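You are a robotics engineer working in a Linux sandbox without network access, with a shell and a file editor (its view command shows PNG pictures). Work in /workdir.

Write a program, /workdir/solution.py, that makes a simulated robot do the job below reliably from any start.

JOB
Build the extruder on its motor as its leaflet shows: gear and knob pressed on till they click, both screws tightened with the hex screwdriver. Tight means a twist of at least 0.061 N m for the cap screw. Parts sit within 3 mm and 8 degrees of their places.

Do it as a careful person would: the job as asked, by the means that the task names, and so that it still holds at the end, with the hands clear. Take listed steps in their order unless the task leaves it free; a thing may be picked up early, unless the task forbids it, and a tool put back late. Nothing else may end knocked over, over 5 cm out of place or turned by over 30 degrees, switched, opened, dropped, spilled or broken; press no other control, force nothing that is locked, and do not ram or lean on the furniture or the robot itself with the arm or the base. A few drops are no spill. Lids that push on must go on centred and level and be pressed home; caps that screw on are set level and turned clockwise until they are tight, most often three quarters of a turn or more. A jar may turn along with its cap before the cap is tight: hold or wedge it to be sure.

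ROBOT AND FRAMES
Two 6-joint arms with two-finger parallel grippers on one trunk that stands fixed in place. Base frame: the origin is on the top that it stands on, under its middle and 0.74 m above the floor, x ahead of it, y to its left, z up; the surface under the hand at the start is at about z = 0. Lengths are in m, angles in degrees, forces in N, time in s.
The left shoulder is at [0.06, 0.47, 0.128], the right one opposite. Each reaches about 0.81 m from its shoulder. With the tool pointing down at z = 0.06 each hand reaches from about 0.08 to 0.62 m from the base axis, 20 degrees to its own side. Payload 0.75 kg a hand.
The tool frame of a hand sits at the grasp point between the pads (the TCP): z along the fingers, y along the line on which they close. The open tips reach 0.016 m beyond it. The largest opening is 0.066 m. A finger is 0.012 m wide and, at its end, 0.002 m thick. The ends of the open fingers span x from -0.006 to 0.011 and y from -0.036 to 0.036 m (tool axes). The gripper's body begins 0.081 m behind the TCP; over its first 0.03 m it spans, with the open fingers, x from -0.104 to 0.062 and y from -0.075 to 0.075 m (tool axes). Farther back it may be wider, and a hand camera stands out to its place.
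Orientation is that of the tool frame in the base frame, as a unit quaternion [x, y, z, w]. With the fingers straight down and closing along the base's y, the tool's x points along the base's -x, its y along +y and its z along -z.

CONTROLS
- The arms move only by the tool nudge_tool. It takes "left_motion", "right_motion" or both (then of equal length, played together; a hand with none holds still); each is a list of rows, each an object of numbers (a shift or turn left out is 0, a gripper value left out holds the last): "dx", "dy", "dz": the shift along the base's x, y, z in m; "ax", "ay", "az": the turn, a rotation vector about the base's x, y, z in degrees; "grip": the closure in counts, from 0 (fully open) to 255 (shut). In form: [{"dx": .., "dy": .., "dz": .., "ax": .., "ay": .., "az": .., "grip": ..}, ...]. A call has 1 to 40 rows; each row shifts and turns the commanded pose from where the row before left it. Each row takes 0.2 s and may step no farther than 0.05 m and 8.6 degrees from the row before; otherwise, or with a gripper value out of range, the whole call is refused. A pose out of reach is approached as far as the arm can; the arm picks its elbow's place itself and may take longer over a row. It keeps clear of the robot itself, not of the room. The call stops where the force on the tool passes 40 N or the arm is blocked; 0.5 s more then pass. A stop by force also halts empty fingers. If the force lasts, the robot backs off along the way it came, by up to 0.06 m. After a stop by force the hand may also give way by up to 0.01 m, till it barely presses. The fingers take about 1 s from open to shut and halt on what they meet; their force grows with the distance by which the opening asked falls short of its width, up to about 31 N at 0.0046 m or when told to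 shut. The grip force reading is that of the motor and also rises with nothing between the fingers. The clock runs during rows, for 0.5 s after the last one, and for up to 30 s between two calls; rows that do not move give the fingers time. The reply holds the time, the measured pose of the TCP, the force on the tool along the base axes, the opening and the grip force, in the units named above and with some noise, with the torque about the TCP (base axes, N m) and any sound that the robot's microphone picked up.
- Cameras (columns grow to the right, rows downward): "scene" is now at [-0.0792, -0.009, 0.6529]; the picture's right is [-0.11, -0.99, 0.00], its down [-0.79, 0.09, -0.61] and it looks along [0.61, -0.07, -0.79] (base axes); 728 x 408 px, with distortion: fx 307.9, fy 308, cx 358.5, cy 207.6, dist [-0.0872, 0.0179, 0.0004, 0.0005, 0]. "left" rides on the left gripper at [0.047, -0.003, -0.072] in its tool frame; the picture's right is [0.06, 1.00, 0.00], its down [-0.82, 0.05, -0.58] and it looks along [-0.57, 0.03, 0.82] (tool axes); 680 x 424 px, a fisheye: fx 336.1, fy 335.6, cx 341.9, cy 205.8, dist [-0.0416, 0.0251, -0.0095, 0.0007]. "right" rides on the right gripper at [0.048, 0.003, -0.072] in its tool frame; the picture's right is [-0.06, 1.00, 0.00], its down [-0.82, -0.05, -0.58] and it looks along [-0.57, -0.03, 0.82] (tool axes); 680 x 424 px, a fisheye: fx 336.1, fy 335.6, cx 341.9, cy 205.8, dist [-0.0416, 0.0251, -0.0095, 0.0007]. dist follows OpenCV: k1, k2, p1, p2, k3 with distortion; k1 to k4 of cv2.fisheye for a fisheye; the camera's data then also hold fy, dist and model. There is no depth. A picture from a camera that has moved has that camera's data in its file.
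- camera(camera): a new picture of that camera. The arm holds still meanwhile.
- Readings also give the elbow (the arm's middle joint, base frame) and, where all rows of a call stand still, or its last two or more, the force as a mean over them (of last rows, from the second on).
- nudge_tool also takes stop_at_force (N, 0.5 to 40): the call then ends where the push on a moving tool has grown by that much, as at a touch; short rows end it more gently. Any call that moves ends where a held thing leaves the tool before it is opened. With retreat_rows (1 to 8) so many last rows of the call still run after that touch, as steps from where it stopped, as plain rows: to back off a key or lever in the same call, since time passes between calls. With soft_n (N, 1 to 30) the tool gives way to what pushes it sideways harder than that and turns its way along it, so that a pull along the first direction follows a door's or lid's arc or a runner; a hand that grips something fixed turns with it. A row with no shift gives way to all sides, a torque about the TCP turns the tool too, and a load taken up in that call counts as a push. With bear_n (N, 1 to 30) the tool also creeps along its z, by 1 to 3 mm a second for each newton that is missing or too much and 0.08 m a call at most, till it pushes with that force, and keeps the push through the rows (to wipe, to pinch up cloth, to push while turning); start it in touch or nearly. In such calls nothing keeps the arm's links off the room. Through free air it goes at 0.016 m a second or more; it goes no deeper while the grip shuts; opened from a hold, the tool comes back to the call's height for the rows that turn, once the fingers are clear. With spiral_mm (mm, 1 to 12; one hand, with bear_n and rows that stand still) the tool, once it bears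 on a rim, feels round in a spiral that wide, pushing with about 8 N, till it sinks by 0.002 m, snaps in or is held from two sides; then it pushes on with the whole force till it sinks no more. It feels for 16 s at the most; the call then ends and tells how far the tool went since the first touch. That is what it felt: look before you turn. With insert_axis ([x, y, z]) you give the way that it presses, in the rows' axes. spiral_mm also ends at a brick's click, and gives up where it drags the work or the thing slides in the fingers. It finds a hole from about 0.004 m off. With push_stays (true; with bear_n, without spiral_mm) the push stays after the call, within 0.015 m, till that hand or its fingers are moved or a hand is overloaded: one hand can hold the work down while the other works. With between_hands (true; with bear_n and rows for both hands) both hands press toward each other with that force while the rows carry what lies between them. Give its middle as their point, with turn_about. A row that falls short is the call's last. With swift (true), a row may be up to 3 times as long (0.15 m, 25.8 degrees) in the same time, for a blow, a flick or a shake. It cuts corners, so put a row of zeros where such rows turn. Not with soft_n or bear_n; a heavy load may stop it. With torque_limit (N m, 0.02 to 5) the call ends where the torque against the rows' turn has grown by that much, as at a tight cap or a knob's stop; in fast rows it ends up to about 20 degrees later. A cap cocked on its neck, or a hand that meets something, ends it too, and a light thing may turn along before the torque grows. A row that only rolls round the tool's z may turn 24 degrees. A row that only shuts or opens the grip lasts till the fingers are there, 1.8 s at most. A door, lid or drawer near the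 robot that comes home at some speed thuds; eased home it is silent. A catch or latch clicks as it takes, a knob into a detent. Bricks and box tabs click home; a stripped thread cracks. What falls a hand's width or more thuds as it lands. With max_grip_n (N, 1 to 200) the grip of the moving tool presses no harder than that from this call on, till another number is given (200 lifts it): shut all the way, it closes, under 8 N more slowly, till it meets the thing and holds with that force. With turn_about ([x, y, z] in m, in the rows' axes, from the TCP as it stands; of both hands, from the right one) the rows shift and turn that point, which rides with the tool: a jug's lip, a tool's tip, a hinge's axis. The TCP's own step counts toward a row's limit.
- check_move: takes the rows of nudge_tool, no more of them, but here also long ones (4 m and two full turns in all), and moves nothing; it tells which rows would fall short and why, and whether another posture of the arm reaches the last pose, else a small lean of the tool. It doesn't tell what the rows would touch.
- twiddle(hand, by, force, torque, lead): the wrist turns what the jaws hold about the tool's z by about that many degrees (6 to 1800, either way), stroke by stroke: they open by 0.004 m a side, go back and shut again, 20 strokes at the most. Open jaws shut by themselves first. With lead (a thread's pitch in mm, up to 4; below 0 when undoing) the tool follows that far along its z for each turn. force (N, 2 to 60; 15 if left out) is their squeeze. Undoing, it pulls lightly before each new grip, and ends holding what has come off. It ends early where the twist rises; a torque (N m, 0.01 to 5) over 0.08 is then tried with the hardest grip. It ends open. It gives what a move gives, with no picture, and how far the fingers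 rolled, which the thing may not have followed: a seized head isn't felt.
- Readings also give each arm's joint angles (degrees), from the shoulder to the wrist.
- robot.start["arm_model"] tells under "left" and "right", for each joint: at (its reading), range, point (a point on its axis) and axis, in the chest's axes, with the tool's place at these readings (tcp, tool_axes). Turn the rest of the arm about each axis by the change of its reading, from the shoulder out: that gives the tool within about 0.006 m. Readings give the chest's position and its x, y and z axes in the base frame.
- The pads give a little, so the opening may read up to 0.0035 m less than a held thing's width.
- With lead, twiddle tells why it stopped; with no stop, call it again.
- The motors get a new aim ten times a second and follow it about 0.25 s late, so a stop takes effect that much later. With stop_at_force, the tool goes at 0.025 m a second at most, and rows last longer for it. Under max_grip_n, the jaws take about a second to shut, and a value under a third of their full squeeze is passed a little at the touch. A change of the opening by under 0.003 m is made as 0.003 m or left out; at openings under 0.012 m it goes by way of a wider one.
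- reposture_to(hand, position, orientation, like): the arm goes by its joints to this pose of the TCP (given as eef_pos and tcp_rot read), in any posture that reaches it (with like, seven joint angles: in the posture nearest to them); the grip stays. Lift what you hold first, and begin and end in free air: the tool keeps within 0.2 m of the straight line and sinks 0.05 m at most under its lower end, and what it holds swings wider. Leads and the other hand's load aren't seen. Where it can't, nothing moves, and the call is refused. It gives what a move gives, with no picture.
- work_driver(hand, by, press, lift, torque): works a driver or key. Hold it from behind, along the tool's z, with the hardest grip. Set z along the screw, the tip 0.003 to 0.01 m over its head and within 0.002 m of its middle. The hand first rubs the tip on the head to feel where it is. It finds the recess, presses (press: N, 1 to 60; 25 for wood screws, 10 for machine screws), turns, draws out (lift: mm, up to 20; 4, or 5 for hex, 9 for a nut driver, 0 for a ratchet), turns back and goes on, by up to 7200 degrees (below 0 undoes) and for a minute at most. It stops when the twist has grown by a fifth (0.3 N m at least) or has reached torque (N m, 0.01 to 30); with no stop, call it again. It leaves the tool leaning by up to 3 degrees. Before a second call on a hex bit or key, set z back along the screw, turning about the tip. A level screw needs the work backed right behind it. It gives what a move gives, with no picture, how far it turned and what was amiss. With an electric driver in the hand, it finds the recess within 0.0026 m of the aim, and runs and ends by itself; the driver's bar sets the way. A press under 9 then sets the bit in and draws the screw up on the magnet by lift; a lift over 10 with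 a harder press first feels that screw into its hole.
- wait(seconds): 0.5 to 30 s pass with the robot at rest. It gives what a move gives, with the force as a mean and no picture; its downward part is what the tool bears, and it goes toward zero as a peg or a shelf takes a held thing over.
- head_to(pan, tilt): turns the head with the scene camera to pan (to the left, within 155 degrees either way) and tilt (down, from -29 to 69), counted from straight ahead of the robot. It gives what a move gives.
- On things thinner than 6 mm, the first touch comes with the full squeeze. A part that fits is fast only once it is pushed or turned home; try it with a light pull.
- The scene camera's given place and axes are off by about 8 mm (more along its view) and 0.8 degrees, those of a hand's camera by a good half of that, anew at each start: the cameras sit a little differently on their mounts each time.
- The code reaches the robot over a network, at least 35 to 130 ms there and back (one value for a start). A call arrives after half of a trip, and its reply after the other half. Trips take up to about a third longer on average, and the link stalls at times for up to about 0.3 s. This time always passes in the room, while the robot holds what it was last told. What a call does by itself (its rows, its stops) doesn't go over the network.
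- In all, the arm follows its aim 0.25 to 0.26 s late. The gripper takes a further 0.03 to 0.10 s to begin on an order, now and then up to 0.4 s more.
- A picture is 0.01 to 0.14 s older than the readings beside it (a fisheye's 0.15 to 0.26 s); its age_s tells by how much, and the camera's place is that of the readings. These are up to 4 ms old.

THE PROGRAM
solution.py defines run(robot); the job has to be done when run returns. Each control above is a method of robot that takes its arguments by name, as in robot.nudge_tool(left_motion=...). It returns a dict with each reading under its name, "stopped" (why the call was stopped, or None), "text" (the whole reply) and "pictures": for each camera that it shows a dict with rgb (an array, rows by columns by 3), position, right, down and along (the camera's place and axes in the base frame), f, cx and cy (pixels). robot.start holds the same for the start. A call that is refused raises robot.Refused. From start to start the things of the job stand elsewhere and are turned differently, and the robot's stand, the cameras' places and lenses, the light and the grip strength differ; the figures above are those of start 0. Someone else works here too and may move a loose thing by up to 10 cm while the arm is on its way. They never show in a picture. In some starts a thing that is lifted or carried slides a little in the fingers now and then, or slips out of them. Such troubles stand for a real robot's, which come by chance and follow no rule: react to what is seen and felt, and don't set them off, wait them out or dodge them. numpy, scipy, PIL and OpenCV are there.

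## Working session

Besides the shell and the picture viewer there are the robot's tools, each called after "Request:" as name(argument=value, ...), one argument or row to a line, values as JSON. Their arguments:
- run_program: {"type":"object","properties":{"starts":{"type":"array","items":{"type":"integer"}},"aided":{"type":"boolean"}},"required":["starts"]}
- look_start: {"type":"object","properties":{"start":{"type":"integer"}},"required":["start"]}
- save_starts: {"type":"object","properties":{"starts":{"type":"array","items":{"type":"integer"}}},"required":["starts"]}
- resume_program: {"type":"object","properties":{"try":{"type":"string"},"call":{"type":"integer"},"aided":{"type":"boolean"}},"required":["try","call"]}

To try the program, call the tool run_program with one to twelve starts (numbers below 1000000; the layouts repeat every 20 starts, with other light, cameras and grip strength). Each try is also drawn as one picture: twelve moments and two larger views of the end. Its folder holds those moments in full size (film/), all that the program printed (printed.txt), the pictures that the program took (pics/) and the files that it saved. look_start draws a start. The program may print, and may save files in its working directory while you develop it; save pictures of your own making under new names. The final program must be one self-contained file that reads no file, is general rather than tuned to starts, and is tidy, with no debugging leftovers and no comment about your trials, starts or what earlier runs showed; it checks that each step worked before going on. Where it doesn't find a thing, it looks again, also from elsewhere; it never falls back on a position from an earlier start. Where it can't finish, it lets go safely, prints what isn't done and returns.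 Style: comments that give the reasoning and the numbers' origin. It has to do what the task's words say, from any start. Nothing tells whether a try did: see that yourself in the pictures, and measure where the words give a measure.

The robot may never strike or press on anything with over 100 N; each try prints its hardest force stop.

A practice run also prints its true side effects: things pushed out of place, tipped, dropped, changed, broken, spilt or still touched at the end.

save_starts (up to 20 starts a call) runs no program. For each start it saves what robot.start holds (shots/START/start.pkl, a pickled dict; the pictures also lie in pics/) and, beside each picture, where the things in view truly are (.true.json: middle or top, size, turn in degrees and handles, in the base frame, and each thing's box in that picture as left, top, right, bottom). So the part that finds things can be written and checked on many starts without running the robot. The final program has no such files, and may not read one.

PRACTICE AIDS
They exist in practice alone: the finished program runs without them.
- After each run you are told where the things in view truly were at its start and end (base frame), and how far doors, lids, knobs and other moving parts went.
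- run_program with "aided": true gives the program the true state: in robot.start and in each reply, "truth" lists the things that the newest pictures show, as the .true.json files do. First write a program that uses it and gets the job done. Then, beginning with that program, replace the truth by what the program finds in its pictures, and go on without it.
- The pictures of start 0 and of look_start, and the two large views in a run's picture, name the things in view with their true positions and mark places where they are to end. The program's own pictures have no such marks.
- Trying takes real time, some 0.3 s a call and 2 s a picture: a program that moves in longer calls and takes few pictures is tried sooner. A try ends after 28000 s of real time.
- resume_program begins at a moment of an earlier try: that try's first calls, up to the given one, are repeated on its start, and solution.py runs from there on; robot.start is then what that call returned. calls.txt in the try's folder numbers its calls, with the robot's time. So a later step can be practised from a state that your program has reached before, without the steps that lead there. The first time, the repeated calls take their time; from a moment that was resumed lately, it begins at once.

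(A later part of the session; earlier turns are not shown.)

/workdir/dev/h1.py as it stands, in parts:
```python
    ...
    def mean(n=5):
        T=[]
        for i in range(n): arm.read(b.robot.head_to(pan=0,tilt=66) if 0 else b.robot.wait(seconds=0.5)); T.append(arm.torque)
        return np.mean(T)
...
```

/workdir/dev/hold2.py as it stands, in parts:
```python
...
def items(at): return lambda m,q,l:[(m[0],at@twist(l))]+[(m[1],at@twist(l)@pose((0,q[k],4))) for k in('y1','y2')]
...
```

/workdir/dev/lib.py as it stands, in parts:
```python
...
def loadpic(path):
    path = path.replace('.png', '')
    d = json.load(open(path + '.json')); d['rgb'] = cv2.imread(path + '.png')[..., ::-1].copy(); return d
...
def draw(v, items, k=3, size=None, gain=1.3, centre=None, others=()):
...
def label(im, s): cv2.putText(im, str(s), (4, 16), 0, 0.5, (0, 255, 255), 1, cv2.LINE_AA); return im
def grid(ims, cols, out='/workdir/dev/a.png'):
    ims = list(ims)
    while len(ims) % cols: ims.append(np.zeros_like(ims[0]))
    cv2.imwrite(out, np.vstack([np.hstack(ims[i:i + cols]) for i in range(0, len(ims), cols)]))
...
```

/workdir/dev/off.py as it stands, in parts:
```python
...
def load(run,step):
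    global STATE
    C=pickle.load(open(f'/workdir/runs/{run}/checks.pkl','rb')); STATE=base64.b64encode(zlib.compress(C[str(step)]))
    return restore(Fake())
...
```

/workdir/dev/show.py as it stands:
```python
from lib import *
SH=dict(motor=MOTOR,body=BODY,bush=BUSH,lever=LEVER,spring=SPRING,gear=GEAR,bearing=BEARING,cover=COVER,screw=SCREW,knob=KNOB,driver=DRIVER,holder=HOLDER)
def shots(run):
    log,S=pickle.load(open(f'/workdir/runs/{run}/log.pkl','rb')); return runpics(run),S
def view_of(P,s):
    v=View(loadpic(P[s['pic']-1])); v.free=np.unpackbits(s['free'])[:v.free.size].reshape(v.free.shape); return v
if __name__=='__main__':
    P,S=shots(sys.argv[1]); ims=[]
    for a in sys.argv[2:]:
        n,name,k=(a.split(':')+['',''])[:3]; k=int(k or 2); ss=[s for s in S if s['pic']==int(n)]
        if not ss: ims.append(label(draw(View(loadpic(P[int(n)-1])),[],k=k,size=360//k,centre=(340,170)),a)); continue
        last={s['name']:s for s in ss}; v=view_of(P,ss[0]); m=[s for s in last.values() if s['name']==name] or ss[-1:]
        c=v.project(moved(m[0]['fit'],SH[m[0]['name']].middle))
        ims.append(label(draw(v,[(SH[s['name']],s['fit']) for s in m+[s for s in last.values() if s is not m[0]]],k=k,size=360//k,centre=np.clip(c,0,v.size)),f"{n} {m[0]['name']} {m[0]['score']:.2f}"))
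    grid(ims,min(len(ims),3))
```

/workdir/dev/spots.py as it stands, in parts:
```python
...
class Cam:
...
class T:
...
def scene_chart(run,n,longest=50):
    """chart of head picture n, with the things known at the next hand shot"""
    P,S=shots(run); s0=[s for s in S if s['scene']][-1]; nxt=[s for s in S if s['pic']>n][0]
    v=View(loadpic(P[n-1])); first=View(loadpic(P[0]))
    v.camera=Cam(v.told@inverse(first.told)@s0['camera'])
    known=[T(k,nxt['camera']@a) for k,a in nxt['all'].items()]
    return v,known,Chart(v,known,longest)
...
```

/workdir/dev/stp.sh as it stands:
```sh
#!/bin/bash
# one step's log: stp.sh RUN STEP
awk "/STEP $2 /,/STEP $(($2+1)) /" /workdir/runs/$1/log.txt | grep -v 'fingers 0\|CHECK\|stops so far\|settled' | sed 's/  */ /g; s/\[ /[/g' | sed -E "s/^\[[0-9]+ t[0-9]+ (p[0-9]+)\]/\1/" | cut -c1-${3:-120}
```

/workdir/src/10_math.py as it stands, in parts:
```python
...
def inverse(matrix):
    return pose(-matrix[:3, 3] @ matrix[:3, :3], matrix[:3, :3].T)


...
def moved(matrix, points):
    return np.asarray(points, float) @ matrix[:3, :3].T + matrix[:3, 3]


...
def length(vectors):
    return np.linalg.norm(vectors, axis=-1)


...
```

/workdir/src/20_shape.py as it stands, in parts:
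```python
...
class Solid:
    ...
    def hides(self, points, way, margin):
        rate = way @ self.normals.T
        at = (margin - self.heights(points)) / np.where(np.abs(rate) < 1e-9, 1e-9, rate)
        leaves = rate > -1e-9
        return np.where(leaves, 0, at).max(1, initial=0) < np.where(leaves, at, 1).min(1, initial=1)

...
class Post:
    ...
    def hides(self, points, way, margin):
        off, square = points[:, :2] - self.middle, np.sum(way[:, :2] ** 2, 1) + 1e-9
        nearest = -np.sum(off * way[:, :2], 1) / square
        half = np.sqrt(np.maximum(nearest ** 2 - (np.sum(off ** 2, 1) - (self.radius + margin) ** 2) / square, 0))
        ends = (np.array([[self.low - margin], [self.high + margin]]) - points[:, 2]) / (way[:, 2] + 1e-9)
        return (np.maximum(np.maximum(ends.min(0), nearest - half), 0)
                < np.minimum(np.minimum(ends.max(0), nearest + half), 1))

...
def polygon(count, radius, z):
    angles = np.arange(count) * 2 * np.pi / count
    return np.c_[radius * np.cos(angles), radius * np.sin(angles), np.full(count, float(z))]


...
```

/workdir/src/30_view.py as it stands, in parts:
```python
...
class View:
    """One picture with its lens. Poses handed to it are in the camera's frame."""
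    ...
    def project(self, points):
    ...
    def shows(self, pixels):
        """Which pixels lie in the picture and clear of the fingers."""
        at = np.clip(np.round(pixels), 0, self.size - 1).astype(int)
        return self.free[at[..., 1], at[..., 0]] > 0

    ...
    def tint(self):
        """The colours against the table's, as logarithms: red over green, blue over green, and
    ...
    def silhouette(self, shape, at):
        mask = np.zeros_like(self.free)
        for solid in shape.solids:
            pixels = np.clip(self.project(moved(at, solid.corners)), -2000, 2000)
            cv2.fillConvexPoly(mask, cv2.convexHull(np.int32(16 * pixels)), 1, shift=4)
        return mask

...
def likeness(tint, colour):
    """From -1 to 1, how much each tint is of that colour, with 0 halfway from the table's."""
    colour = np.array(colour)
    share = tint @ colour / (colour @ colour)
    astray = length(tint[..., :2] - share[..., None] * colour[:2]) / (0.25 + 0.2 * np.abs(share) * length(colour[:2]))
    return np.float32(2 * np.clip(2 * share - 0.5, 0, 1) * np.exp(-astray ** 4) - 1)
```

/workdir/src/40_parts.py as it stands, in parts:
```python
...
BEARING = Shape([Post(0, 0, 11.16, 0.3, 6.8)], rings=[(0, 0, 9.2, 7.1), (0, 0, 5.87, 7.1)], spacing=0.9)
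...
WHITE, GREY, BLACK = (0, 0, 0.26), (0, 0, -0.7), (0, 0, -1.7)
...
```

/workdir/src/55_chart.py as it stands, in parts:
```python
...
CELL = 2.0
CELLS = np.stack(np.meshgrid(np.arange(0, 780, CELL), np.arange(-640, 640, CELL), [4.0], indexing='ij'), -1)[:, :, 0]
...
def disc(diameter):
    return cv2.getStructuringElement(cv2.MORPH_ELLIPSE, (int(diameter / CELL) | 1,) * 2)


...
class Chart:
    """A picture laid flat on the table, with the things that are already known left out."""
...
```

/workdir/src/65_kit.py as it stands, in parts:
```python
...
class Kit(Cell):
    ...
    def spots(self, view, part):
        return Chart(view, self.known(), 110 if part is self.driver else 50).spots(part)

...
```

```bash
cd /workdir && cat src/20_shape.py | sed -n 1,149p; sed -n 1,40p src/40_parts.py; sed -n 50,88p src/40_parts.py
```

```text
# ---------------------------------------------------------------------------------------------
# Shapes: what the things look like, as edges to find and as solids that hide them
# ---------------------------------------------------------------------------------------------

class Solid:
    """A convex solid given by its corners. Its edges are looked for unless it is plain."""

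    def __init__(self, corners, plain=False):
        self.corners, self.plain = np.array(corners, float), plain
        planes = ConvexHull(self.corners).equations
        planes = planes[np.unique(np.round(planes, 3) + 0.0, axis=0, return_index=True)[1]]
        self.normals, self.offsets = planes[:, :3], planes[:, 3]

    def heights(self, points):
        return points @ self.normals.T + self.offsets

    def distance(self, points):
        """How far outside the points lie (too little near a corner); below zero inside."""
        return self.heights(points).max(-1)

    def hides(self, points, way, margin):
        rate = way @ self.normals.T
        at = (margin - self.heights(points)) / np.where(np.abs(rate) < 1e-9, 1e-9, rate)
        leaves = rate > -1e-9
        return np.where(leaves, 0, at).max(1, initial=0) < np.where(leaves, at, 1).min(1, initial=1)

    def edges(self, spacing):
        on = np.abs(self.heights(self.corners)) < 0.01
        return [line(*self.corners[on[:, i] & on[:, j]], spacing, self.normals[i], self.normals[j])
                for i, j in combinations(range(len(self.normals)), 2) if np.sum(on[:, i] & on[:, j]) == 2]

    def sides(self, eye, spacing):
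        return []


class Post:
    """A cylinder along z."""

    def __init__(self, x, y, radius, low, high, plain=False):
        self.middle, self.radius, self.low, self.high, self.plain = np.array([x, y], float), radius, low, high, plain
        self.corners = np.r_[polygon(16, radius, low), polygon(16, radius, high)] + (x, y, 0)

    def distance(self, points):
        return np.maximum(length(points[..., :2] - self.middle) - self.radius,
                          np.maximum(self.low - points[..., 2], points[..., 2] - self.high))

    def hides(self, points, way, margin):
        off, square = points[:, :2] - self.middle, np.sum(way[:, :2] ** 2, 1) + 1e-9
        nearest = -np.sum(off * way[:, :2], 1) / square
        half = np.sqrt(np.maximum(nearest ** 2 - (np.sum(off ** 2, 1) - (self.radius + margin) ** 2) / square, 0))
        ends = (np.array([[self.low - margin], [self.high + margin]]) - points[:, 2]) / (way[:, 2] + 1e-9)
        return (np.maximum(np.maximum(ends.min(0), nearest - half), 0)
                < np.minimum(np.minimum(ends.max(0), nearest + half), 1))

    def edges(self, spacing):
        return [circle(*self.middle, self.radius, z, spacing, face) for z, face in ((self.low, -1), (self.high, 1))]

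    def sides(self, eye, spacing):
        """The two lines along which the eye grazes the cylinder."""
        off = eye[:2] - self.middle
        if length(off) < 1.5 * self.radius:
            return []
        angles = np.arctan2(off[1], off[0]) + np.array([1, -1]) * np.arccos(self.radius / length(off))
        feet = self.middle + self.radius * np.c_[np.cos(angles), np.sin(angles)]
        return [line((*foot, self.low), (*foot, self.high), spacing) for foot in feet]


class Roller(Post):
    """A cylinder along x: a post with its x and z swapped."""

    def __init__(self, radius, low, high):
        super().__init__(0, 0, radius, low, high)
        self.corners = self.corners[:, ::-1]

    def distance(self, points):
        return super().distance(points[..., ::-1])

    def hides(self, points, way, margin):
        return super().hides(points[:, ::-1], way[:, ::-1], margin)

    def edges(self, spacing):
        return [[column[:, ::-1] for column in edge] for edge in super().edges(spacing)]

    def sides(self, eye, spacing):
        return [[column[:, ::-1] for column in edge] for edge in super().sides(eye[::-1], spacing)]


def box(x0, x1, y0, y1, z0, z1, yaw=0.0, plain=False):
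    return Solid(moved(upright(0, 0, 0, yaw), list(product((x0, x1), (y0, y1), (z0, z1)))), plain)


def polygon(count, radius, z):
    angles = np.arange(count) * 2 * np.pi / count
    return np.c_[radius * np.cos(angles), radius * np.sin(angles), np.full(count, float(z))]


def line(start, end, spacing, one=np.zeros(3), other=np.zeros(3)):
    """Points along an edge, with its direction and the normals of the two faces that meet in it."""
    start, end = np.array(start, float), np.array(end, float)
    count = max(1, int(length(end - start) / spacing))
    points = start + (np.arange(count)[:, None] + 0.5) / count * (end - start)
    return (points, *(np.tile(v, (count, 1)) for v in (unit(end - start), one, other)))


def circle(x, y, radius, z, spacing, face=0):
    out = polygon(max(16, int(2 * np.pi * radius / spacing)), 1.0, 0.0)
    return ([x, y, z] + radius * out, np.cross([0, 0, 1], out), out * abs(face), np.tile([0.0, 0.0, face], (len(out), 1)))


class Shape:
    """A rigid thing made of solids, with rings (x, y, radius, z) and lines marked on it."""

    def __init__(self, solids=(), rings=(), lines=(), spacing=1.2):
        self.solids, self.spacing = list(solids), spacing
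        parts = []
        for solid in self.solids:
            for edge in solid.edges(spacing) * (not solid.plain):
                # Where two solids are flush or run into each other there is no edge to see.
                points, _, one, other = edge
                beside = points + 0.15 * unit(np.array([one + other, one - 0.5 * other, other - 0.5 * one]))
                real = np.all([np.ones(beside.shape[:2])] + [s.distance(beside) > 0 for s in self.solids if s is not solid], (0, 1))
                parts.append([column[real] for column in edge])
        parts += [circle(*ring, spacing) for ring in rings] + [line(a, b, spacing) for a, b in lines]
        self.points, self.along, self.one, self.other = (np.concatenate(c) for c in zip(np.zeros((4, 0, 3)), *parts))
        self.corners = np.concatenate([self.points[::20]] + [solid.corners for solid in self.solids])
        self.middle = (self.corners.min(0) + self.corners.max(0)) / 2
        self.radius, self.size = length(self.corners - self.middle).max(), np.sort(np.ptp(self.corners, axis=0))
        # Bevels and blur make a thing look some 0.25 mm thicker or thinner, and so nearer or farther by this share.
        self.blur = max(0.003, 0.25 / max(self.size[0], 1.0))

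    def distance(self, points):
        return np.min([solid.distance(points) for solid in self.solids], axis=0)

    def hides(self, points, eye, margin=-0.05):
        """Which of the points have one of the solids between them and the eye."""
        hidden = np.zeros(len(points), bool)
        for solid in self.solids:
            hidden |= solid.hides(points, eye - points, margin)
        return hidden

    def edges(self, eye):
        """Edge points, their directions, whether each is seen from the eye, and whether it is a fold
        between two faces in view, which has less contrast than an outline."""
        sides = [side for s in self.solids if not s.plain for side in s.sides(eye, self.spacing)]
        points, along, one, other = (np.concatenate(c) for c in zip((self.points, self.along, self.one, self.other), *sides))
        one, other = np.sum((eye - points) * one, 1), np.sum((eye - points) * other, 1)
        return points, along, (np.maximum(one, other) >= 0) & ~self.hides(points, eye), (one > 0) & (other > 0)


# ---------------------------------------------------------------------------------------------
# The kit and the hand, as measured in close pictures. Each part's frame is turned like the
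# motor's when the part is in its place, with its origin in its underside.
# ---------------------------------------------------------------------------------------------

HOLE = 23.52                      # the motor's pin and tapped holes lie this far from its shaft in x and y
PLATE = 60.2                      # heights over the table: the motor's top,
THREAD = PLATE - 0.7              # the tip of a screw that stands loose in it,
FLOOR = PLATE + 5.6               # the floor of the body,
WALL = PLATE + 21.7               # the top of the body's wall,
LID = WALL + 4.2                  # the top of the cover,
SHAFT, PIN = 98.0, 88.3           # the ends of the shaft and the pin

MOTOR = Shape([box(-42.0, 42.0, -54.95, 54.95, 0, 4.1), box(-34.5, 34.5, -34.5, 34.5, 3, 29, plain=True),
               box(-27.7, 27.7, -27.7, 27.7, 28, 53.4, plain=True), box(-28.68, 28.68, -28.68, 28.68, 53.4, PLATE),
               Post(0, 0, 3.8, PLATE, SHAFT), Post(HOLE, -HOLE, 2.77, PLATE, PIN)],
              rings=[(-HOLE, side * HOLE, 2.16, PLATE) for side in (1, -1)]
              + [(i * 30.16, j * 45.26, 3.87, 5.7) for i, j in product((1, -1), repeat=2)])
MOTOR_MARKS = Shape(MOTOR.solids[-1:], rings=[(-HOLE, side * HOLE, 2.16, PLATE) for side in (1, -1)])      # tell its two ends apart
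BODY = Shape([box(-29.4, 29.4, -29.4, 29.4, 0, 5.6), box(-29.4, -17.13, -29.4, 29.4, 5.6, 21.7),
              box(-17.13, -7.42, 13.73, 28.52, 5.6, 17.35), box(-3.9, 13.0, 14.3, 15.7, 5.6, 8.7, plain=True),
              box(-3.9, 13.0, 28.0, 29.4, 5.6, 8.7, plain=True)],
             rings=[(-HOLE, HOLE, 2.9, 21.7), (-HOLE, -HOLE, 2.9, 21.7), (HOLE, -HOLE, 3.56, 5.6), (0, 0, 4.69, 5.6)])
BUSH = Shape([Post(0, 0, 5.45, 0.3, 15.45)], spacing=0.7)      # its rounded rim makes it look shorter than its 16.1
LEVER = Shape([box(-5.97, 5.97, 6.0, 65.9, 0, 12.6), box(-29.25, -6.0, -6.6, 5.45, 0, 5.7, -6.4),
               Post(0, 0, 8.98, 0, 12.6), Post(-23.5, 2.6, 3.6, 5.7, 12.9)], rings=[(0, 0, 6.65, 12.7)], spacing=1.0)
SPRING = Shape([Roller(5.35, -11.1, 11.1)], spacing=0.7)
GEAR = Shape([Post(0, 0, 8.0, 0.3, 5.4), Post(0, 0, 8.75, 5.4, 14)], rings=[(0, 0, 4.58, 0.3), (0, 0, 4.58, 14)], spacing=0.7)
BEARING = Shape([Post(0, 0, 11.16, 0.3, 6.8)], rings=[(0, 0, 9.2, 7.1), (0, 0, 5.87, 7.1)], spacing=0.9)
COVER = Shape([box(-29.4, 29.4, -29.4, 29.4, 0, 4.2, plain=True), box(13.92, 20.0, -5.67, 23.81, 4.2, 13.9)],
              rings=[(-HOLE, HOLE, 2.94, 4.2), (-HOLE, -HOLE, 2.94, 4.2), (HOLE, -HOLE, 3.42, 4.2), (0, 0, 4.79, 4.2)],
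              lines=[moved(upright(0, 0, 4.2, yaw), [(29.4, -29.4, 0), (29.4, 29.4, 0)]) for yaw in (0, 90, 180, 270)])
SCREW = Shape([Post(0, 0, 2.26, 0.3, 30.6), Post(0, 0, 4.05, 30.6, 35)], spacing=0.6)
KNOB = Shape([Post(0, 0, 13.2, 0, 13.4)], rings=[(0, 0, 4.4, 0)], spacing=0.9)
DRIVER = Shape([Solid(np.r_[polygon(6, 6.8, 60.3), polygon(6, 13.7, 70.2), polygon(6, 13.7, 135.2), polygon(6, 9.85, 143.1)]),
                Post(0, 0, 1.9, 0, 60.3)], spacing=1.5)
HOLDER = Shape([box(-19.8, 19.8, -21.7, 99.5, 0, 2.9), box(-9.07, 9.07, 31.9, 91.5, 2.9, 18.9),
                box(-11.75, 11.75, -11.75, 11.75, 2.9, 43.1)], rings=[(0, 21.9, 3.9, 4.1), (0, 0, 2.73, 43.1)], spacing=1.5)
FAR, FAR_END, NEAR_END, OUTER_END, OUTER = np.array([(-24.5, 5.37, -53.8), (-4.89, -0.16, -0.2), (4.88, -0.02, 0.19),
                                                     (4.88, 1.48, 0.19), (11.82, 16.24, -33.8)])


def surface(corners, counts):
    """A grid over the faces of a six-sided solid, whose corners come in the order of itertools.product."""
    shares = np.array([s for s in product(*(np.linspace(0, 1, n) for n in counts)) if 0 in s or 1 in s])
    return np.prod(np.where(np.array(list(product((0, 1), repeat=3))), shares[:, None], 1 - shares[:, None]), 2) @ corners


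def taper(end, root, counts):
    """The surface between two level rectangles, each given as x0, x1, y0, y1, z."""
    return surface(np.array([(x, y, part[4]) for part in (end, root) for x in part[:2] for y in part[2:4]]), counts)


FINGER = (-5.5, 5.5, 0, 1.8, 0), (-22.7, 14.3, 5, 22, -49), (-30, 22, 6, 25, -95)      # its section at three heights
FINGER_POINTS = np.r_[taper(*FINGER[:2], (17, 8, 4)), taper(*FINGER[1:], (6, 6, 3))]
PALM_POINTS = np.r_[taper((-36, 28, -75, 75, -95), (-36, 28, -75, 75, -145), (4, 6, 12)),
                    taper((-108, 58, -28, 28, -95), (-108, 58, -28, 28, -145), (4, 13, 5)),
                    taper((28, 58, -20, 20, -79), (28, 58, -20, 20, -95), (2, 4, 4)),
                    taper((-40, 32, -36, 36, -145), (-40, 32, -36, 36, -250), (6, 4, 4))]


def both_sides(points, width):
    """Points of one finger, put on both at this opening."""
    out = np.asarray(points, float) + (0, width / 2, 0)
    return np.array([out, out * (1, -1, 1)])


def hand_points(width):
    return np.concatenate([*both_sides(FINGER_POINTS, width), PALM_POINTS])


def finger_solids(width):
    return Shape([Solid(corners, plain=True) for corners in both_sides(taper(*FINGER[:2], (2, 2, 2)), width)])


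def finger_edges(width):
    return Shape(lines=both_sides([(FAR, FAR_END), (FAR_END, NEAR_END), (OUTER_END, OUTER)], width).reshape(-1, 2, 3))
```

```bash
cd /workdir && cat dev/dry.py; dev/stp.sh 036_start22 5 | grep -v 'see motor\|see lever\|see body\|see gear\|lead' | head -70
```

```text
# dry run with an ideal robot and ideal sight: dry.py first_step layouts...
from lib import *
NAMES = dict(body='extruder body', bush='pivot bush', lever='tension lever', spring='pressure spring', gear='drive gear', bearing='idler bearing', cover='extruder cover', knob='feed knob')
class R:
    class Refused(Exception): pass
PATH=[]
def send(self,commands,turning=7.5,**k):
    commands=[j for a,b in zip([self.command]+commands,commands) for j in self.divided(a,b,turning)]
    for c in commands:
        self.joints=self.chain.joints=c+droop(self.hand,c)-self.way*SLACK; self.command=c
        if k.get('torque_limit'): continue
        PATH.append((self.hand,self.joints.copy()))
        if CHECK[0]:
            b=CHECK[0]; pts=lambda a:np.r_[moved(a.tips.at,hand_points(a.width)),np.linspace(*[f[:3,3] for f in links(a.hand,a.joints)[2:5:2]],8)]
            o=[a for a in b.arms if a is not self][0]
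            d=cKDTree(pts(o)).query(pts(self))[0].min(); STAT['hands']=min(STAT.get('hands',999),d)
            if d<7: import inspect as I; print('      near',round(d,1),self.hand,self.tips.at[:3,3].round(),o.tips.at[:3,3].round(),self.width,o.width,[f'{f.function}' for f in I.stack()[2:5]])
            if o.load: STAT['load']=min(STAT.get('load',999),o.load.shape.distance(moved(inverse(o.load.at),pts(self))).min())
            STAT['clear']=min(STAT.get('clear',999),b.clearance(moved(self.tips.at,PALM_POINTS)))
CHECK,STAT=[None],{}
Arm.send=send; Arm.rest=lambda s,t:None; Arm.anchor=lambda s:None
def open_to(s,w):
    s.width=w if w>0 else 23.2
    if not w: print('    grasp',s.hand,s.joints.round(),s.tips.at[:3,3].round(),'along',s.tips.at[:3,2].round(2))
Arm.open_to=open_to
Cell.observe=lambda s,arm,things:things+[arm.load]
Kit.find=lambda s,p:None
Builder.tighten=lambda s,screw:(lambda arm:(s.travel(arm,s.driver,raised(s.working(s.present_hold(arm),screw)[1],30)),print('    work',arm.hand,arm.joints.round(),round(stretch(arm.hand,arm.chain.at))),arm.roll(130-arm.command[5])))(s.wield(screw))
for st in map(int,sys.argv[1:]):
    r=R(); r.start=pickle.load(open(f'../shots/{st}/start.pkl','rb'))
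    truth=[t for f in glob.glob(f'../shots/{st}/pics/*.true.json') for t in json.load(open(f))['things']]
    d=1000*np.array([t for t in truth if t['name']=='hex screwdriver'][0]['centre'])
    b=Builder(r); b.motor.put(None,upright(d[0]-53,d[1]+251),np.zeros(6)); b.holder.put(None,upright(d[0]+2,d[1]+1),np.zeros(6))
    for p in b.things:
        p.known=p is not b.knob
        if isinstance(p,Part): p.put(p.base,p.seat,np.zeros(6)); p.seated=p is not b.driver
    f=f'../runs/020_start{st}/checks.pkl'
    if os.path.exists(f):
        C=pickle.load(open(f,'rb')); stt=pickle.loads(C[max((k for k in C if k.isdigit()),key=int)])
        m=np.unpackbits(stt['obstacles'])[:CELLS[...,0].size*len(LEVELS)].reshape(*CELLS.shape[:2],-1)
        sp=lambda mask:CELL*cv2.distanceTransform(np.uint8(mask),cv2.DIST_L2,5)
        b.distances=np.stack([sp(m[...,i]==0)-sp(m[...,i]>0) for i in range(len(LEVELS))],-1)
    print(st,b.motor.at[:2,3].round()); STAT.clear(); PATH.clear(); VERBOSE[0]=0; globals().update(note=lambda *a: a[0]=="MEET" and print("   ",*a));  t0=time.process_time()
    for a in b.arms: b.park(a)
    CHECK[0]=b
    try:
        for s in b.screws: b.tighten(s)
        b.stow()
    except (Setback,Unfinished) as e: print('  FAIL',e)
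    CHECK[0]=None
    for h in('left','right'):
        J=np.array([j for hh,j in PATH if hh==h]); print('   ',h,len(J),J.min(0).round(),J.max(0).round())
    print('   ',{k:round(v) for k,v in STAT.items()},f'{time.process_time()-t0:.0f}s')
p68 STEP 5 put in the gear
p70 PLAN gear left 2.71 best put 0.97 lean 12.00 tilt 0.01
p73 took gear [-0.22 0.63 -0.01 -0.2 0.06 0.02] width 16.60
p74 held [-0.63 -0. -3.7 -0.01 0.06 0. ] 16.60
p74 INJECT gear [339.93 74.33 98.42] hand tilt 11.21
p74 SETBACK put in the gear the gear slipped out of the fingers
p77 ends gear [0.4, 0.57] [216, 228] 0.19
p78 ends gear [0.45, 0.6] [211, 225] 0.35
p79 ends gear [0.43, 0.69] [209, 224] 0.63
p79 PLAN gear right inf best put 0.97 lean 0.00 tilt 180.00
p79 GRAB left 24.73 (0, 0, 0) from top 172.00 tilt 8.00
p82 took gear [-1.07 1.32 -0.57 0. -0.15 -0.12] width 17.00
p83 held [-0.3 -0.01 -4.09 -0.01 0.26 -0. ] 17.00
p83 DOWN 48.18 [175.06 39.99 16.09] tilt 135.00 fall 0.00 hand 37.40
p84 lower 1.41 lag 2.71 push 5.72
p86 ends gear [0.48, 0.59] [218, 228] 0.13
p87 ends gear [0.49, 0.64] [216, 228] 0.29
p88 ends gear [0.53, 0.61] [218, 226] 0.38
p88 PLAN gear right inf best put 0.97 lean 0.00 tilt 180.00
p88 GRAB left 24.70 (0, 0, 0) from top 172.00 tilt 8.00
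p91 took gear [-0.35 0.4 -1.09 -0.02 -0.02 0.15] width 15.90
p92 held [-0.05 -0.03 -4.04 -0.02 -0.23 -0. ] 15.90
p92 DOWN 48.12 [175.06 39.99 16.03] tilt 135.00 fall 0.00 hand 36.79
p93 lower 0.51 lag 0.51 push 1.39
p95 ends gear [0.49, 0.63] [218, 228] 0.16
p96 ends gear [0.49, 0.65] [215, 227] 0.33
p97 ends gear [0.51, 0.6] [216, 227] 0.44
p97 PLAN gear right inf best put 0.97 lean 0.00 tilt 180.00
p97 GRAB right 24.69 (0, 0, 0) from top 172.00 tilt 8.00
p100 took gear [0.17 -1.07 -0.24 0.05 0.06 0.05] width 16.60
p101 held [-0.35 -0.05 -4.14 -0.02 0.15 -0. ] 16.60
p101 DOWN 48.24 [175.06 39.99 16.08] tilt 135.00 fall 0.00 hand 37.09
p102 lower 0.30 lag -0.66 push 0.22
p104 ends gear [0.47, 0.62] [218, 228] 0.17
p105 ends gear [0.49, 0.63] [215, 227] 0.32
p106 ends gear [0.49, 0.62] [215, 226] 0.47
p106 PLAN gear right inf best put 0.97 lean 0.00 tilt 179.99
p106 GRAB left 24.70 (0, 0, 0) from top 172.00 tilt 8.01
p109 took gear [-0.15 0.57 -1.3 -0.06 -0.28 0.35] width 15.90
p110 held [-0.74 -0.02 -4.29 -0.01 0.42 -0. ] 15.90
p110 DOWN 48.18 [174.88 41.3 16.03] tilt 135.00 fall 0.00 hand 37.70
p111 lower 0.43 lag 0.43 push 1.10
p111 SETBACK put in the gear no hold serves for the gear
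p113 ends gear [0.47, 0.59] [217, 227] 0.14
p114 ends gear [0.5, 0.62] [216, 227] 0.28
p115 ends gear [0.52, 0.61] [215, 227] 0.39
p115 PLAN gear right inf best put 0.97 lean 0.00 tilt 180.00
p115 GRAB left 24.70 (0, 0, 0) from top 172.00 tilt 8.00
p118 took gear [0.53 -0.79 -1.06 0.24 -0.12 0.02] width 16.60
p119 held [-0.31 0.02 -4.13 0.02 0.28 0. ] 16.60
p119 DOWN 48.17 [175.06 40.01 16.04] tilt 135.00 fall 0.00 hand 37.40
p120 lower 0.99 lag 3.99 push 4.57
p122 ends gear [0.45, 0.63] [218, 228] 0.20
p123 ends gear [0.49, 0.65] [216, 228] 0.38
p124 ends gear [0.52, 0.62] [216, 228] 0.51
p124 PLAN gear right inf best put 0.97 lean 0.00 tilt 180.00
p124 GRAB left 24.70 (0, 0, 0) from top 172.00 tilt 8.00
p127 took gear [1.37 -0.44 -0.87 0.05 -0.09 0.28] width 16.60
p128 held [-0.03 -0.03 -4.01 -0.02 0.14 0. ] 16.60
p128 DOWN 48.13 [174.89 41.3 16.04] tilt 135.00 fall 0.00 hand 37.23
p129 lower 0.72 lag 3.72 push 6.19
p131 ends gear [0.47, 0.58] [218, 228] 0.12
p132 ends gear [0.46, 0.67] [216, 228] 0.35
p133 ends gear [0.51, 0.63] [215, 227] 0.48
p133 PLAN gear right inf best put 0.97 lean 0.00 tilt 180.00
p133 GRAB right 24.69 (0, 0, 0) from top 172.00 tilt 8.00
p136 took gear [-1.03 -0.08 0.01 -0.2 -0.25 -0.14] width 15.90
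p137 held [-0.12 -0.08 -4.06 -0.02 0.16 -0.01] 15.90
p137 DOWN 48.28 [175.06 39.99 16.08] tilt 135.00 fall 0.00 hand 37.41
p138 lower -0.10 lag -0.10 push 2.05
```

```bash
cd /workdir && for s in 52 56; do dev/stp.sh 036_start$s 11 | grep -v 'see motor\|see lever\|see body\|see cover\|see screw\|see holder' | head -32; echo; done; python3 - <<'E'
import cv2,numpy as np,glob
ims=[]
for s in (52,56):
    f=sorted(glob.glob(f'/workdir/runs/036_start{s}/pics/*scene.png'),key=lambda f:int(f.split('/')[-1].split('_')[0]))[-1]
    ims.append(cv2.resize(cv2.imread(f)[60:260,260:620],None,fx=1.5,fy=1.5))
cv2.imwrite('/workdir/dev/a.png',np.hstack(ims))
E
```

```text
p116 STEP 11 tighten a screw
p117 see driver 0.57 304 m 0.77 [-1.09 -0.96 2.09 1.59 -1.6 0.68] 0.3s
p117 WIELD 0.31 right
p118 see driver 0.56 197 m 0.80 [-0.49 -0.15 2.45 -0.28 0.17 0.06] 0.1s
p119 see driver 0.56 234 m 0.81 [-0.32 -0.15 1.34 -0.06 0.12 -0.09] 0.1s
p120 see driver 0.63 277 m 0.82 [0.2 -0.36 -0.28 -0.15 0.12 -0.35] 0.1s
p120 took driver [-0.06 0.29 0.68 -0.32 0.02 -0.37] width 23.30
p121 see driver 0.50 311 m 0.31 [-0.65 -1.87 0.15 -1.18 0.03 -0.74] 0.8s
p121 see driver 0.51 311 m 0.31 [-0.78 -1.96 0.11 -1.23 0.1 -0.72] 5.0s
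p121 see driver 0.50 311 m 0.31 [-0.91 -2.06 0.13 -1.26 0.15 -0.77] 6.0s
p121 held [0.12 0.16 -14.49 0.68 0.17 0.17] 23.30
p121 INJECT driver [340.15 -163.05 88.96] hand tilt 1.39
p121 SETBACK tighten a screw the driver slipped out of the fingers
p123 see driver 0.02 246 m -0.55 [-55.91 -3.09 -8.07 -0.01 -0.06 25.89] 0.8s
p123 lead driver (0, 0, 0) 0.02 0.00
p123 see driver 0.38 340 m 0.82 [100.92 -115.04 10.62 0.93 -0.78 -93.73] 8.3s
p123 lead driver (90, 0, 0) 0.38 0.92
p123 see driver 0.35 334 m 0.82 [-0.21 0.93 7.9 2.04 -1.29 0.09] 0.1s
p123 PLAN driver right inf best put 13.31 lean 71.00 tilt 91.24
p123 GRAB right inf (0, 0, 0) from top 92.00 tilt 2.25
p123 SETBACK tighten a screw the fingers cannot get at the driver
p124 see driver 0.03 110 m -0.36 [-15.19 -42.17 -10.73 0.06 -0.03 -1.67] 0.8s
p124 lead driver (0, 0, 0) 0.03 0.23
p124 see driver 0.37 338 m 0.84 [100.02 -114.92 11.27 0.87 -1.12 -93.72] 7.7s
p124 lead driver (90, 0, 0) 0.37 0.93
p124 see driver 0.34 323 m 0.85 [-0.06 1.18 7.66 2. -1.18 0.18] 0.1s
p124 PLAN driver right inf best put 13.31 lean 71.00 tilt 91.14
p124 GRAB right inf (0, 0, 0) from top 92.00 tilt 2.24
p124 SETBACK tighten a screw the fingers cannot get at the driver
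p125 see driver 0.04 110 m -0.44 [-13.96 -42.67 -10.72 0.06 -0.03 -3.55] 0.8s
p125 lead driver (0, 0, 0) 0.04 0.18
p125 see driver 0.37 333 m 0.85 [99.18 -114.86 12.34 5. -0.83 -94.1 ] 8.5s

p117 STEP 11 tighten a screw
p118 see driver 0.58 291 m 0.81 [-0.89 -0.8 1.78 1.49 -2.04 0.15] 0.3s
p118 WIELD 0.30 right
p119 see driver 0.56 175 m 0.81 [-0.39 -0.1 2.3 -0.34 0.28 0.06] 0.1s
p120 see driver 0.58 219 m 0.83 [-0.37 -0.1 1.85 -0.14 0.13 -0.03] 0.1s
p121 see driver 0.70 267 m 0.84 [-0.14 -0.09 0.12 -0.06 0.02 -0.25] 0.1s
p121 took driver [0.14 -0.22 0.69 -0.04 0.2 -0.04] width 23.10
p122 see driver 0.55 300 m 0.35 [-0.31 -0.23 0.74 -0.13 0.18 -0.15] 1.2s
p122 see driver 0.54 303 m 0.35 [-0.72 -0.48 0.65 -0.25 0.38 -0.12] 8.0s
p122 see driver 0.54 303 m 0.35 [-0.92 -0.6 0.63 -0.31 0.47 -0.13] 10.1s
p122 held [-0.1 0.01 -14.53 0.02 0.25 0.05] 23.10
p122 INJECT driver [329.69 -103.93 106.92] hand tilt 1.14
p122 ! nudge_tool None | heard: thud
p122 SETBACK tighten a screw the driver slipped out of the fingers
p124 see driver 0.01 232 m -0.50 [-49.86 -0.31 -7.13 -0.02 -0.03 20.04] 1.0s
p124 lead driver (0, 0, 0) 0.01 0.00
p124 see driver 0.38 304 m 0.84 [-81.81 -41.4 4.15 -0.92 0.86 50.87] 25.0s
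p124 lead driver (90, 0, 0) 0.38 0.97
p124 see driver 0.38 300 m 0.89 [0.86 0.19 1.76 1.14 -1.13 0.01] 0.1s
p124 PLAN driver right inf best put 13.32 lean 71.00 tilt 89.88
p124 GRAB right inf (0, 0, 0) from top 92.00 tilt 2.63
p124 SETBACK tighten a screw the fingers cannot get at the driver
p125 see driver 0.09 84 m -0.62 [-7.31 -47.05 -9.63 0.07 -0.03 9.61] 1.0s
p125 lead driver (0, 0, 0) 0.09 0.05
p125 see driver 0.36 325 m 0.86 [-81.91 -42.06 6.03 3.89 -3.79 51.23] 27.3s
p125 lead driver (90, 0, 0) 0.36 0.97
p125 see driver 0.37 311 m 0.88 [0.19 0.77 2.56 1.87 -1.51 -0.34] 0.2s
p125 PLAN driver right inf best put 13.33 lean 71.00 tilt 90.05
p125 GRAB right inf (0, 0, 0) from top 92.00 tilt 3.06
p125 SETBACK tighten a screw the fingers cannot get at the driver
p126 see driver 0.10 98 m -0.39 [-28.28 -31.86 -8.61 0.03 -0.03 20.34] 1.0s
p126 lead driver (0, 0, 0) 0.10 0.26
```

View /workdir/dev/a.png

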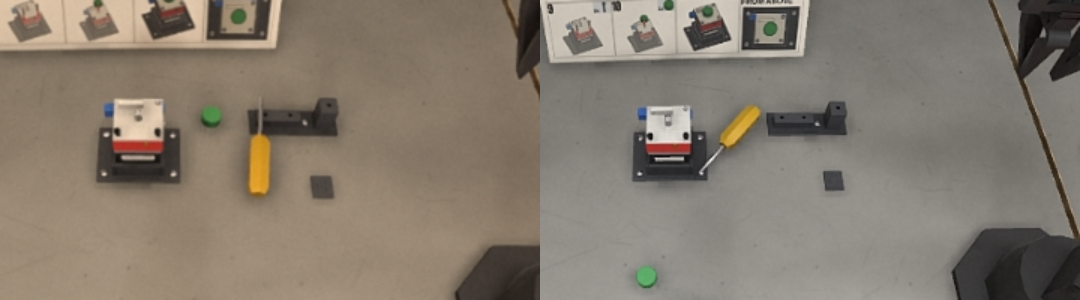

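```bash
cd /workdir/dev && python3 - <<'E'
from show import *
ims=[]
for run,n,name,k,ix in (('036_start29',27,'body',2,-1),('036_start29',37,'body',2,-1),('036_start52',123,'driver',1,-1),('036_start56',124,'driver',1,-1),('036_start29',12,'body',2,-1),('036_start29',14,'body',2,-1)):
    P,S=shots(run); s=[s for s in S if s['pic']==n and s['name']==name][ix]; v=view_of(P,s)
    ims.append(label(draw(v,[(SH[name],s['fit'])],k=k,size=360//k),f"{n} {s['score']:.2f}"))
grid(ims,3)
E
cd ..; dev/stp.sh 036_start29 1 | head -14
```

```text
p9 STEP 1 put in the body
p11 see body 0.75 363 m 1.04 [-4.29 -0.27 1.07 -0.03 0.14 -143.6 ] 1.0s
p11 lead body (0, 0, 0) 0.75 0.98
p11 see body 0.75 364 m 0.95 [-0.01 0.01 1.05 0.09 0.07 -0. ] 0.2s
p11 PLAN body left 1.42 best put 0.39 lean 12.00 tilt 0.01
p12 see body 0.02 399 m -0.99 [-0.95 -0.2 -0.26 0.01 -0.01 -0.02] 0.1s
p12 SETBACK put in the body the body is not where it was
p13 see body 0.59 121 m 0.47 [-14.08 9.88 -7.13 0.01 0.04 -61.66] 2.5s
p13 lead body (0, 0, 0) 0.59 0.97
p13 see body 0.57 119 m 0.89 [3.03 2.28 0.93 -0.01 0.03 -0.12] 0.1s
p13 PLAN body left 0.51 best put 0.38 lean 0.00 tilt 0.00
p14 see body 0.38 401 m 0.92 [0.38 -0.84 1.19 -0.17 -0.01 0.4 ] 0.1s
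p14 SETBACK put in the body the body is not where it was
p15 see body 0.75 371 m 1.06 [-4.64 0.23 1.3 -0.1 0.04 -151.31] 2.1s
```

View /workdir/dev/a.png

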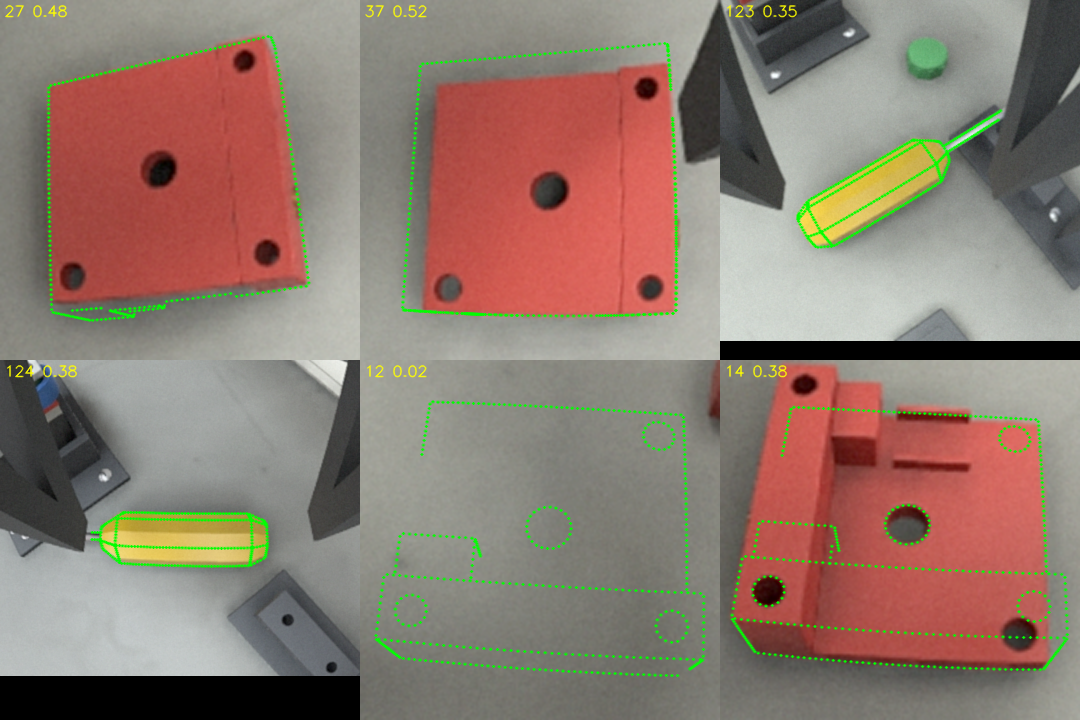

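```bash
cd /workdir/dev && cat > bear.py <<'E'
from spots import *
import spots as SP
cases=[]
if os.path.exists('bear.pkl'): cases=pickle.load(open('bear.pkl','rb'))
else:
  for d in sorted(glob.glob('../runs/03[2-6]_start*')):
    run=os.path.basename(d)
    try: P,S=shots(run)
    except Exception: continue
    good=[s for s in S if s['name']=='bearing' and s['score']>0.7 and s['count']>180 and not s['held'] and (s['camera']@s['fit'])[2,3]<3]
    if not good: continue
    g=good[0]; where=(g['camera']@g['fit'])[:2,3]; done=set()
    for s in S:
        if s['pic'] in done or s['pic']>g['pic']+1 or s['scene'] or s['held']: continue
        done.add(s['pic']); c=moved(inverse(s['camera']),(*where,4))
        if length(c)>330 or c[2]<0.7*length(c): continue
        v=view_of(P,s); px=v.project(moved(inverse(s['camera']),np.r_[polygon(8,13,4)+(*where,0)]))
        known=[(k,s['camera']@a) for k,a in s['all'].items() if k!='bearing']
        if not v.shows(px).all() or any(SH[k].hides(moved(inverse(a),polygon(8,13,4)+(*where,0)),moved(inverse(a),s['camera'][:3,3])).any() for k,a in known): continue
        if s['pic']<9: continue
        cases.append((run,s['pic'],P[s['pic']-1],s['free'],s['camera'],known,where))
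  pickle.dump(cases,open('bear.pkl','wb'))
print(len(cases))
def charts():
    for run,n,f,free,cam,known,where in cases[::max(1,len(cases)//90)]:
        v=View(loadpic(f),Cam(cam)); v.free=np.unpackbits(free)[:v.free.size].reshape(v.free.shape)
        yield run,n,v,Chart(v,[T(k,a) for k,a in known]),where
if __name__=='__main__':
    t=T('bearing',None); t.colour=GREY; t.metal=True; ranks=[]; ims=[]
    for run,n,v,ch,where in charts():
        sp=ch.spots(t); r=next((i for i,p in enumerate(sp) if length(p-where)<10),-1); ranks.append(r)
        if r<0 and len(ims)<16:
            i,j=np.round((where-CELLS[0,0,:2])/CELL).astype(int); sl=np.s_[i-14:i+14,j-14:j+14]
            c=v.project(moved(inverse(v.camera.at),(*where,4))).astype(int)
            ims.append(cv2.resize(cv2.copyMakeBorder(v.rgb,50,50,50,50,0)[c[1]+10:c[1]+90,c[0]+10:c[0]+90,::-1],(112,112)))
            ims.append(cv2.resize(cv2.cvtColor(np.uint8(np.clip(128+150*ch.tint[sl][...,2],0,255)),cv2.COLOR_GRAY2BGR),(112,112),interpolation=0))
    print(ranks, np.mean(np.array(ranks)<0))
    if ims: grid(ims,8)
E
python3 bear.py
```

```text
176
[3, 1, 5, 2, 4, 4, 0, 0, 0, 0, 2, 2, 1, 1, 3, 4, 0, 0, 1, 0, 2, 1, 0, 0, 0, 0, 0, 1, 0, 0, 2, 1, 2, 6, 2, 1, 1, 1, 1, 1, 0, 1, 5, 4, 0, 0, 3, 3, 0, 2, 2, 0, 0, 4, 3, 2, 0, 1, 5, 5, 0, -1, -1, 1, -1, 1, 0, 1, 3, 2, 0, 0, -1, -1, 3, 1, 0, 0, -1, 0, -1, 5, 0, -1, -1, 1, 1, 1, 2, 2, 0, 0, 1, 1, 0, 0, 0, 0, 2, 0, 0, 3, 0, 0, 0, 1, 0, 0, 2, 1, 0, 0, 0, 1, 0, 0, 0, 0, 0, 0, 0, 1, 1, -1, 2, 0, 4, 4, 3, 2, 2, 0, 5, 2, 0, 0, -1, 3, 0, 2, 2, 4, 2, 6, 2, -1, 1, 2, 0, 0, 1, 0, 0, 0, 1, 1, 0, 1, 3, 0, -1, -1, -1, -1, -1, -1, -1, -1, -1, 0, -1, 0, -1, 0, 5, -1] 0.13636363636363635
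```

View /workdir/dev/a.png

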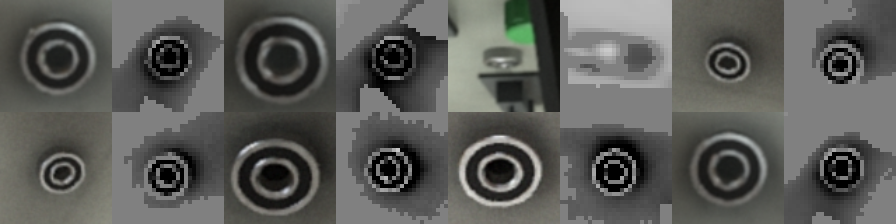

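```bash
cd /workdir/dev && cat > bear2.py <<'E'
from bear import *
if not os.path.exists('bear2.pkl'):
    data=[]
    def add(kind,run,v,ch,where,known):
        px=np.float32(v.project(moved(inverse(v.camera.at),CELLS)))
        cov=np.zeros_like(v.free)
        for t in known: cov|=v.silhouette(t.shape,inverse(v.camera.at)@t.at)
        shown=v.shows(px)&~(cv2.dilate(cv2.remap(cov,px,None,cv2.INTER_NEAREST),disc(10))>0)
        raw=cv2.remap(v.tint(),px,None,cv2.INTER_LINEAR)
        data.append((kind,run,where,np.float16(raw),shown,np.float16(ch.tint),ch.filled,ch.bulk<30000))
    for run,n,f,free,cam,known,where in cases[::2]:
        v=View(loadpic(f),Cam(cam)); v.free=np.unpackbits(free)[:v.free.size].reshape(v.free.shape)
        kn=[T(k,a) for k,a in known]; add('hand',run,v,Chart(v,kn),where,kn)
    for run in sorted({c[0] for c in cases}):
        P,S=shots(run); where=[c for c in cases if c[0]==run][0][-1]; g=[s for s in S if s['name']=='bearing'][0]
        n=max(i+1 for i,p in enumerate(P[:g['pic']]) if 'scene' in p)
        v,kn,ch=scene_chart(run,n); kn=[k for k in kn if k.name!='bearing']; add('head',run,v,Chart(v,kn),where,kn)
    pickle.dump(data,open('bear2.pkl','wb'))
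data=pickle.load(open('bear2.pkl','rb'))
def spots(like,filled,small,r=BEARING.radius,fw=0.5,least=0.05):
    like=like*small; around=np.maximum(like,fw*np.float32(filled))
    inner,outer=(int(side/CELL)|1 for side in (1.2*r,2.8*r+6))
    ring=(cv2.blur(around,(outer,outer))*outer**2-cv2.blur(around,(inner,inner))*inner**2)/(outer**2-inner**2)
    response,sp=(cv2.blur(like,(inner,inner))-2*ring)/FAR_,[]
    while response.max()>least and len(sp)<10:
        near=length(CELLS-CELLS[np.unravel_index(response.argmax(),response.shape)])/(r+6)
        sp.append(np.average(CELLS[near<1],axis=0,weights=like[near<1]+1e-6)[:2]); response[near<1.4]=0
    return sp
FAR_=(1+(length(CELLS-(250,0,0))/460)**6)
def test(name,f,**k):
    out={'hand':[],'head':[]}; err=[]
    for kind,run,where,raw,shown,tint,filled,small in data:
        sp=spots(np.float32(f(np.float32(raw),shown,np.float32(tint))),filled,small,**k)
        r=next((i for i,p in enumerate(sp) if length(p-where)<10),9); out[kind].append(r)
        if r<9: err.append(length(sp[r]-where))
    print(name,*(f"{k} {np.bincount(v,minlength=10)}" for k,v in out.items()),np.percentile(err,[50,90]).round(1))
def rough(raw,shown,k,lo,hi):
    b=np.ascontiguousarray(raw[...,2]); d=cv2.morphologyEx(b,cv2.MORPH_CLOSE,disc(k))-cv2.morphologyEx(b,cv2.MORPH_OPEN,disc(k))
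    return np.clip((d-lo)/(hi-lo),0,1)*shown*(length(raw[...,:2])<0.2)
if __name__=='__main__':
    test('now',lambda raw,shown,tint:(likeness(tint,GREY)+1)/2)
    for k in (7,10,14):
        for lo,hi in ((0.05,0.3),(0.1,0.5)):
            test(f'rough {k} {lo} {hi}',lambda raw,shown,tint:rough(raw,shown,k,lo,hi))
E
time python3 bear2.py
```

```text
176
now hand [35 10 14  8  2  5  0  0  0 14] head [21  1  0  0  0  0  0  0  0  0] [2.9 5.6]
rough 7 0.05 0.3 hand [83  2  0  0  0  0  0  0  0  3] head [ 3  0  0  0  0  0  0  0  0 19] [1.1 3. ]
rough 7 0.1 0.5 hand [83  0  0  0  0  0  0  0  0  5] head [ 0  0  0  0  0  0  0  0  0 22] [1.1 3.1]
rough 10 0.05 0.3 hand [67 16  2  1  1  0  0  0  0  1] head [13  9  0  0  0  0  0  0  0  0] [1.9 4.6]
rough 10 0.1 0.5 hand [81  6  0  0  0  0  0  0  0  1] head [ 5  6  0  0  0  0  0  0  0 11] [1.6 4. ]
rough 14 0.05 0.3 hand [47 20 11  3  4  1  1  0  0  1] head [21  1  0  0  0  0  0  0  0  0] [2.8 4.5]
rough 14 0.1 0.5 hand [77  9  0  1  0  0  0  0  0  1] head [11 10  1  0  0  0  0  0  0  0] [1.9 4. ]
real	0m40.054s
user	0m38.553s
sys	0m2.119s
```

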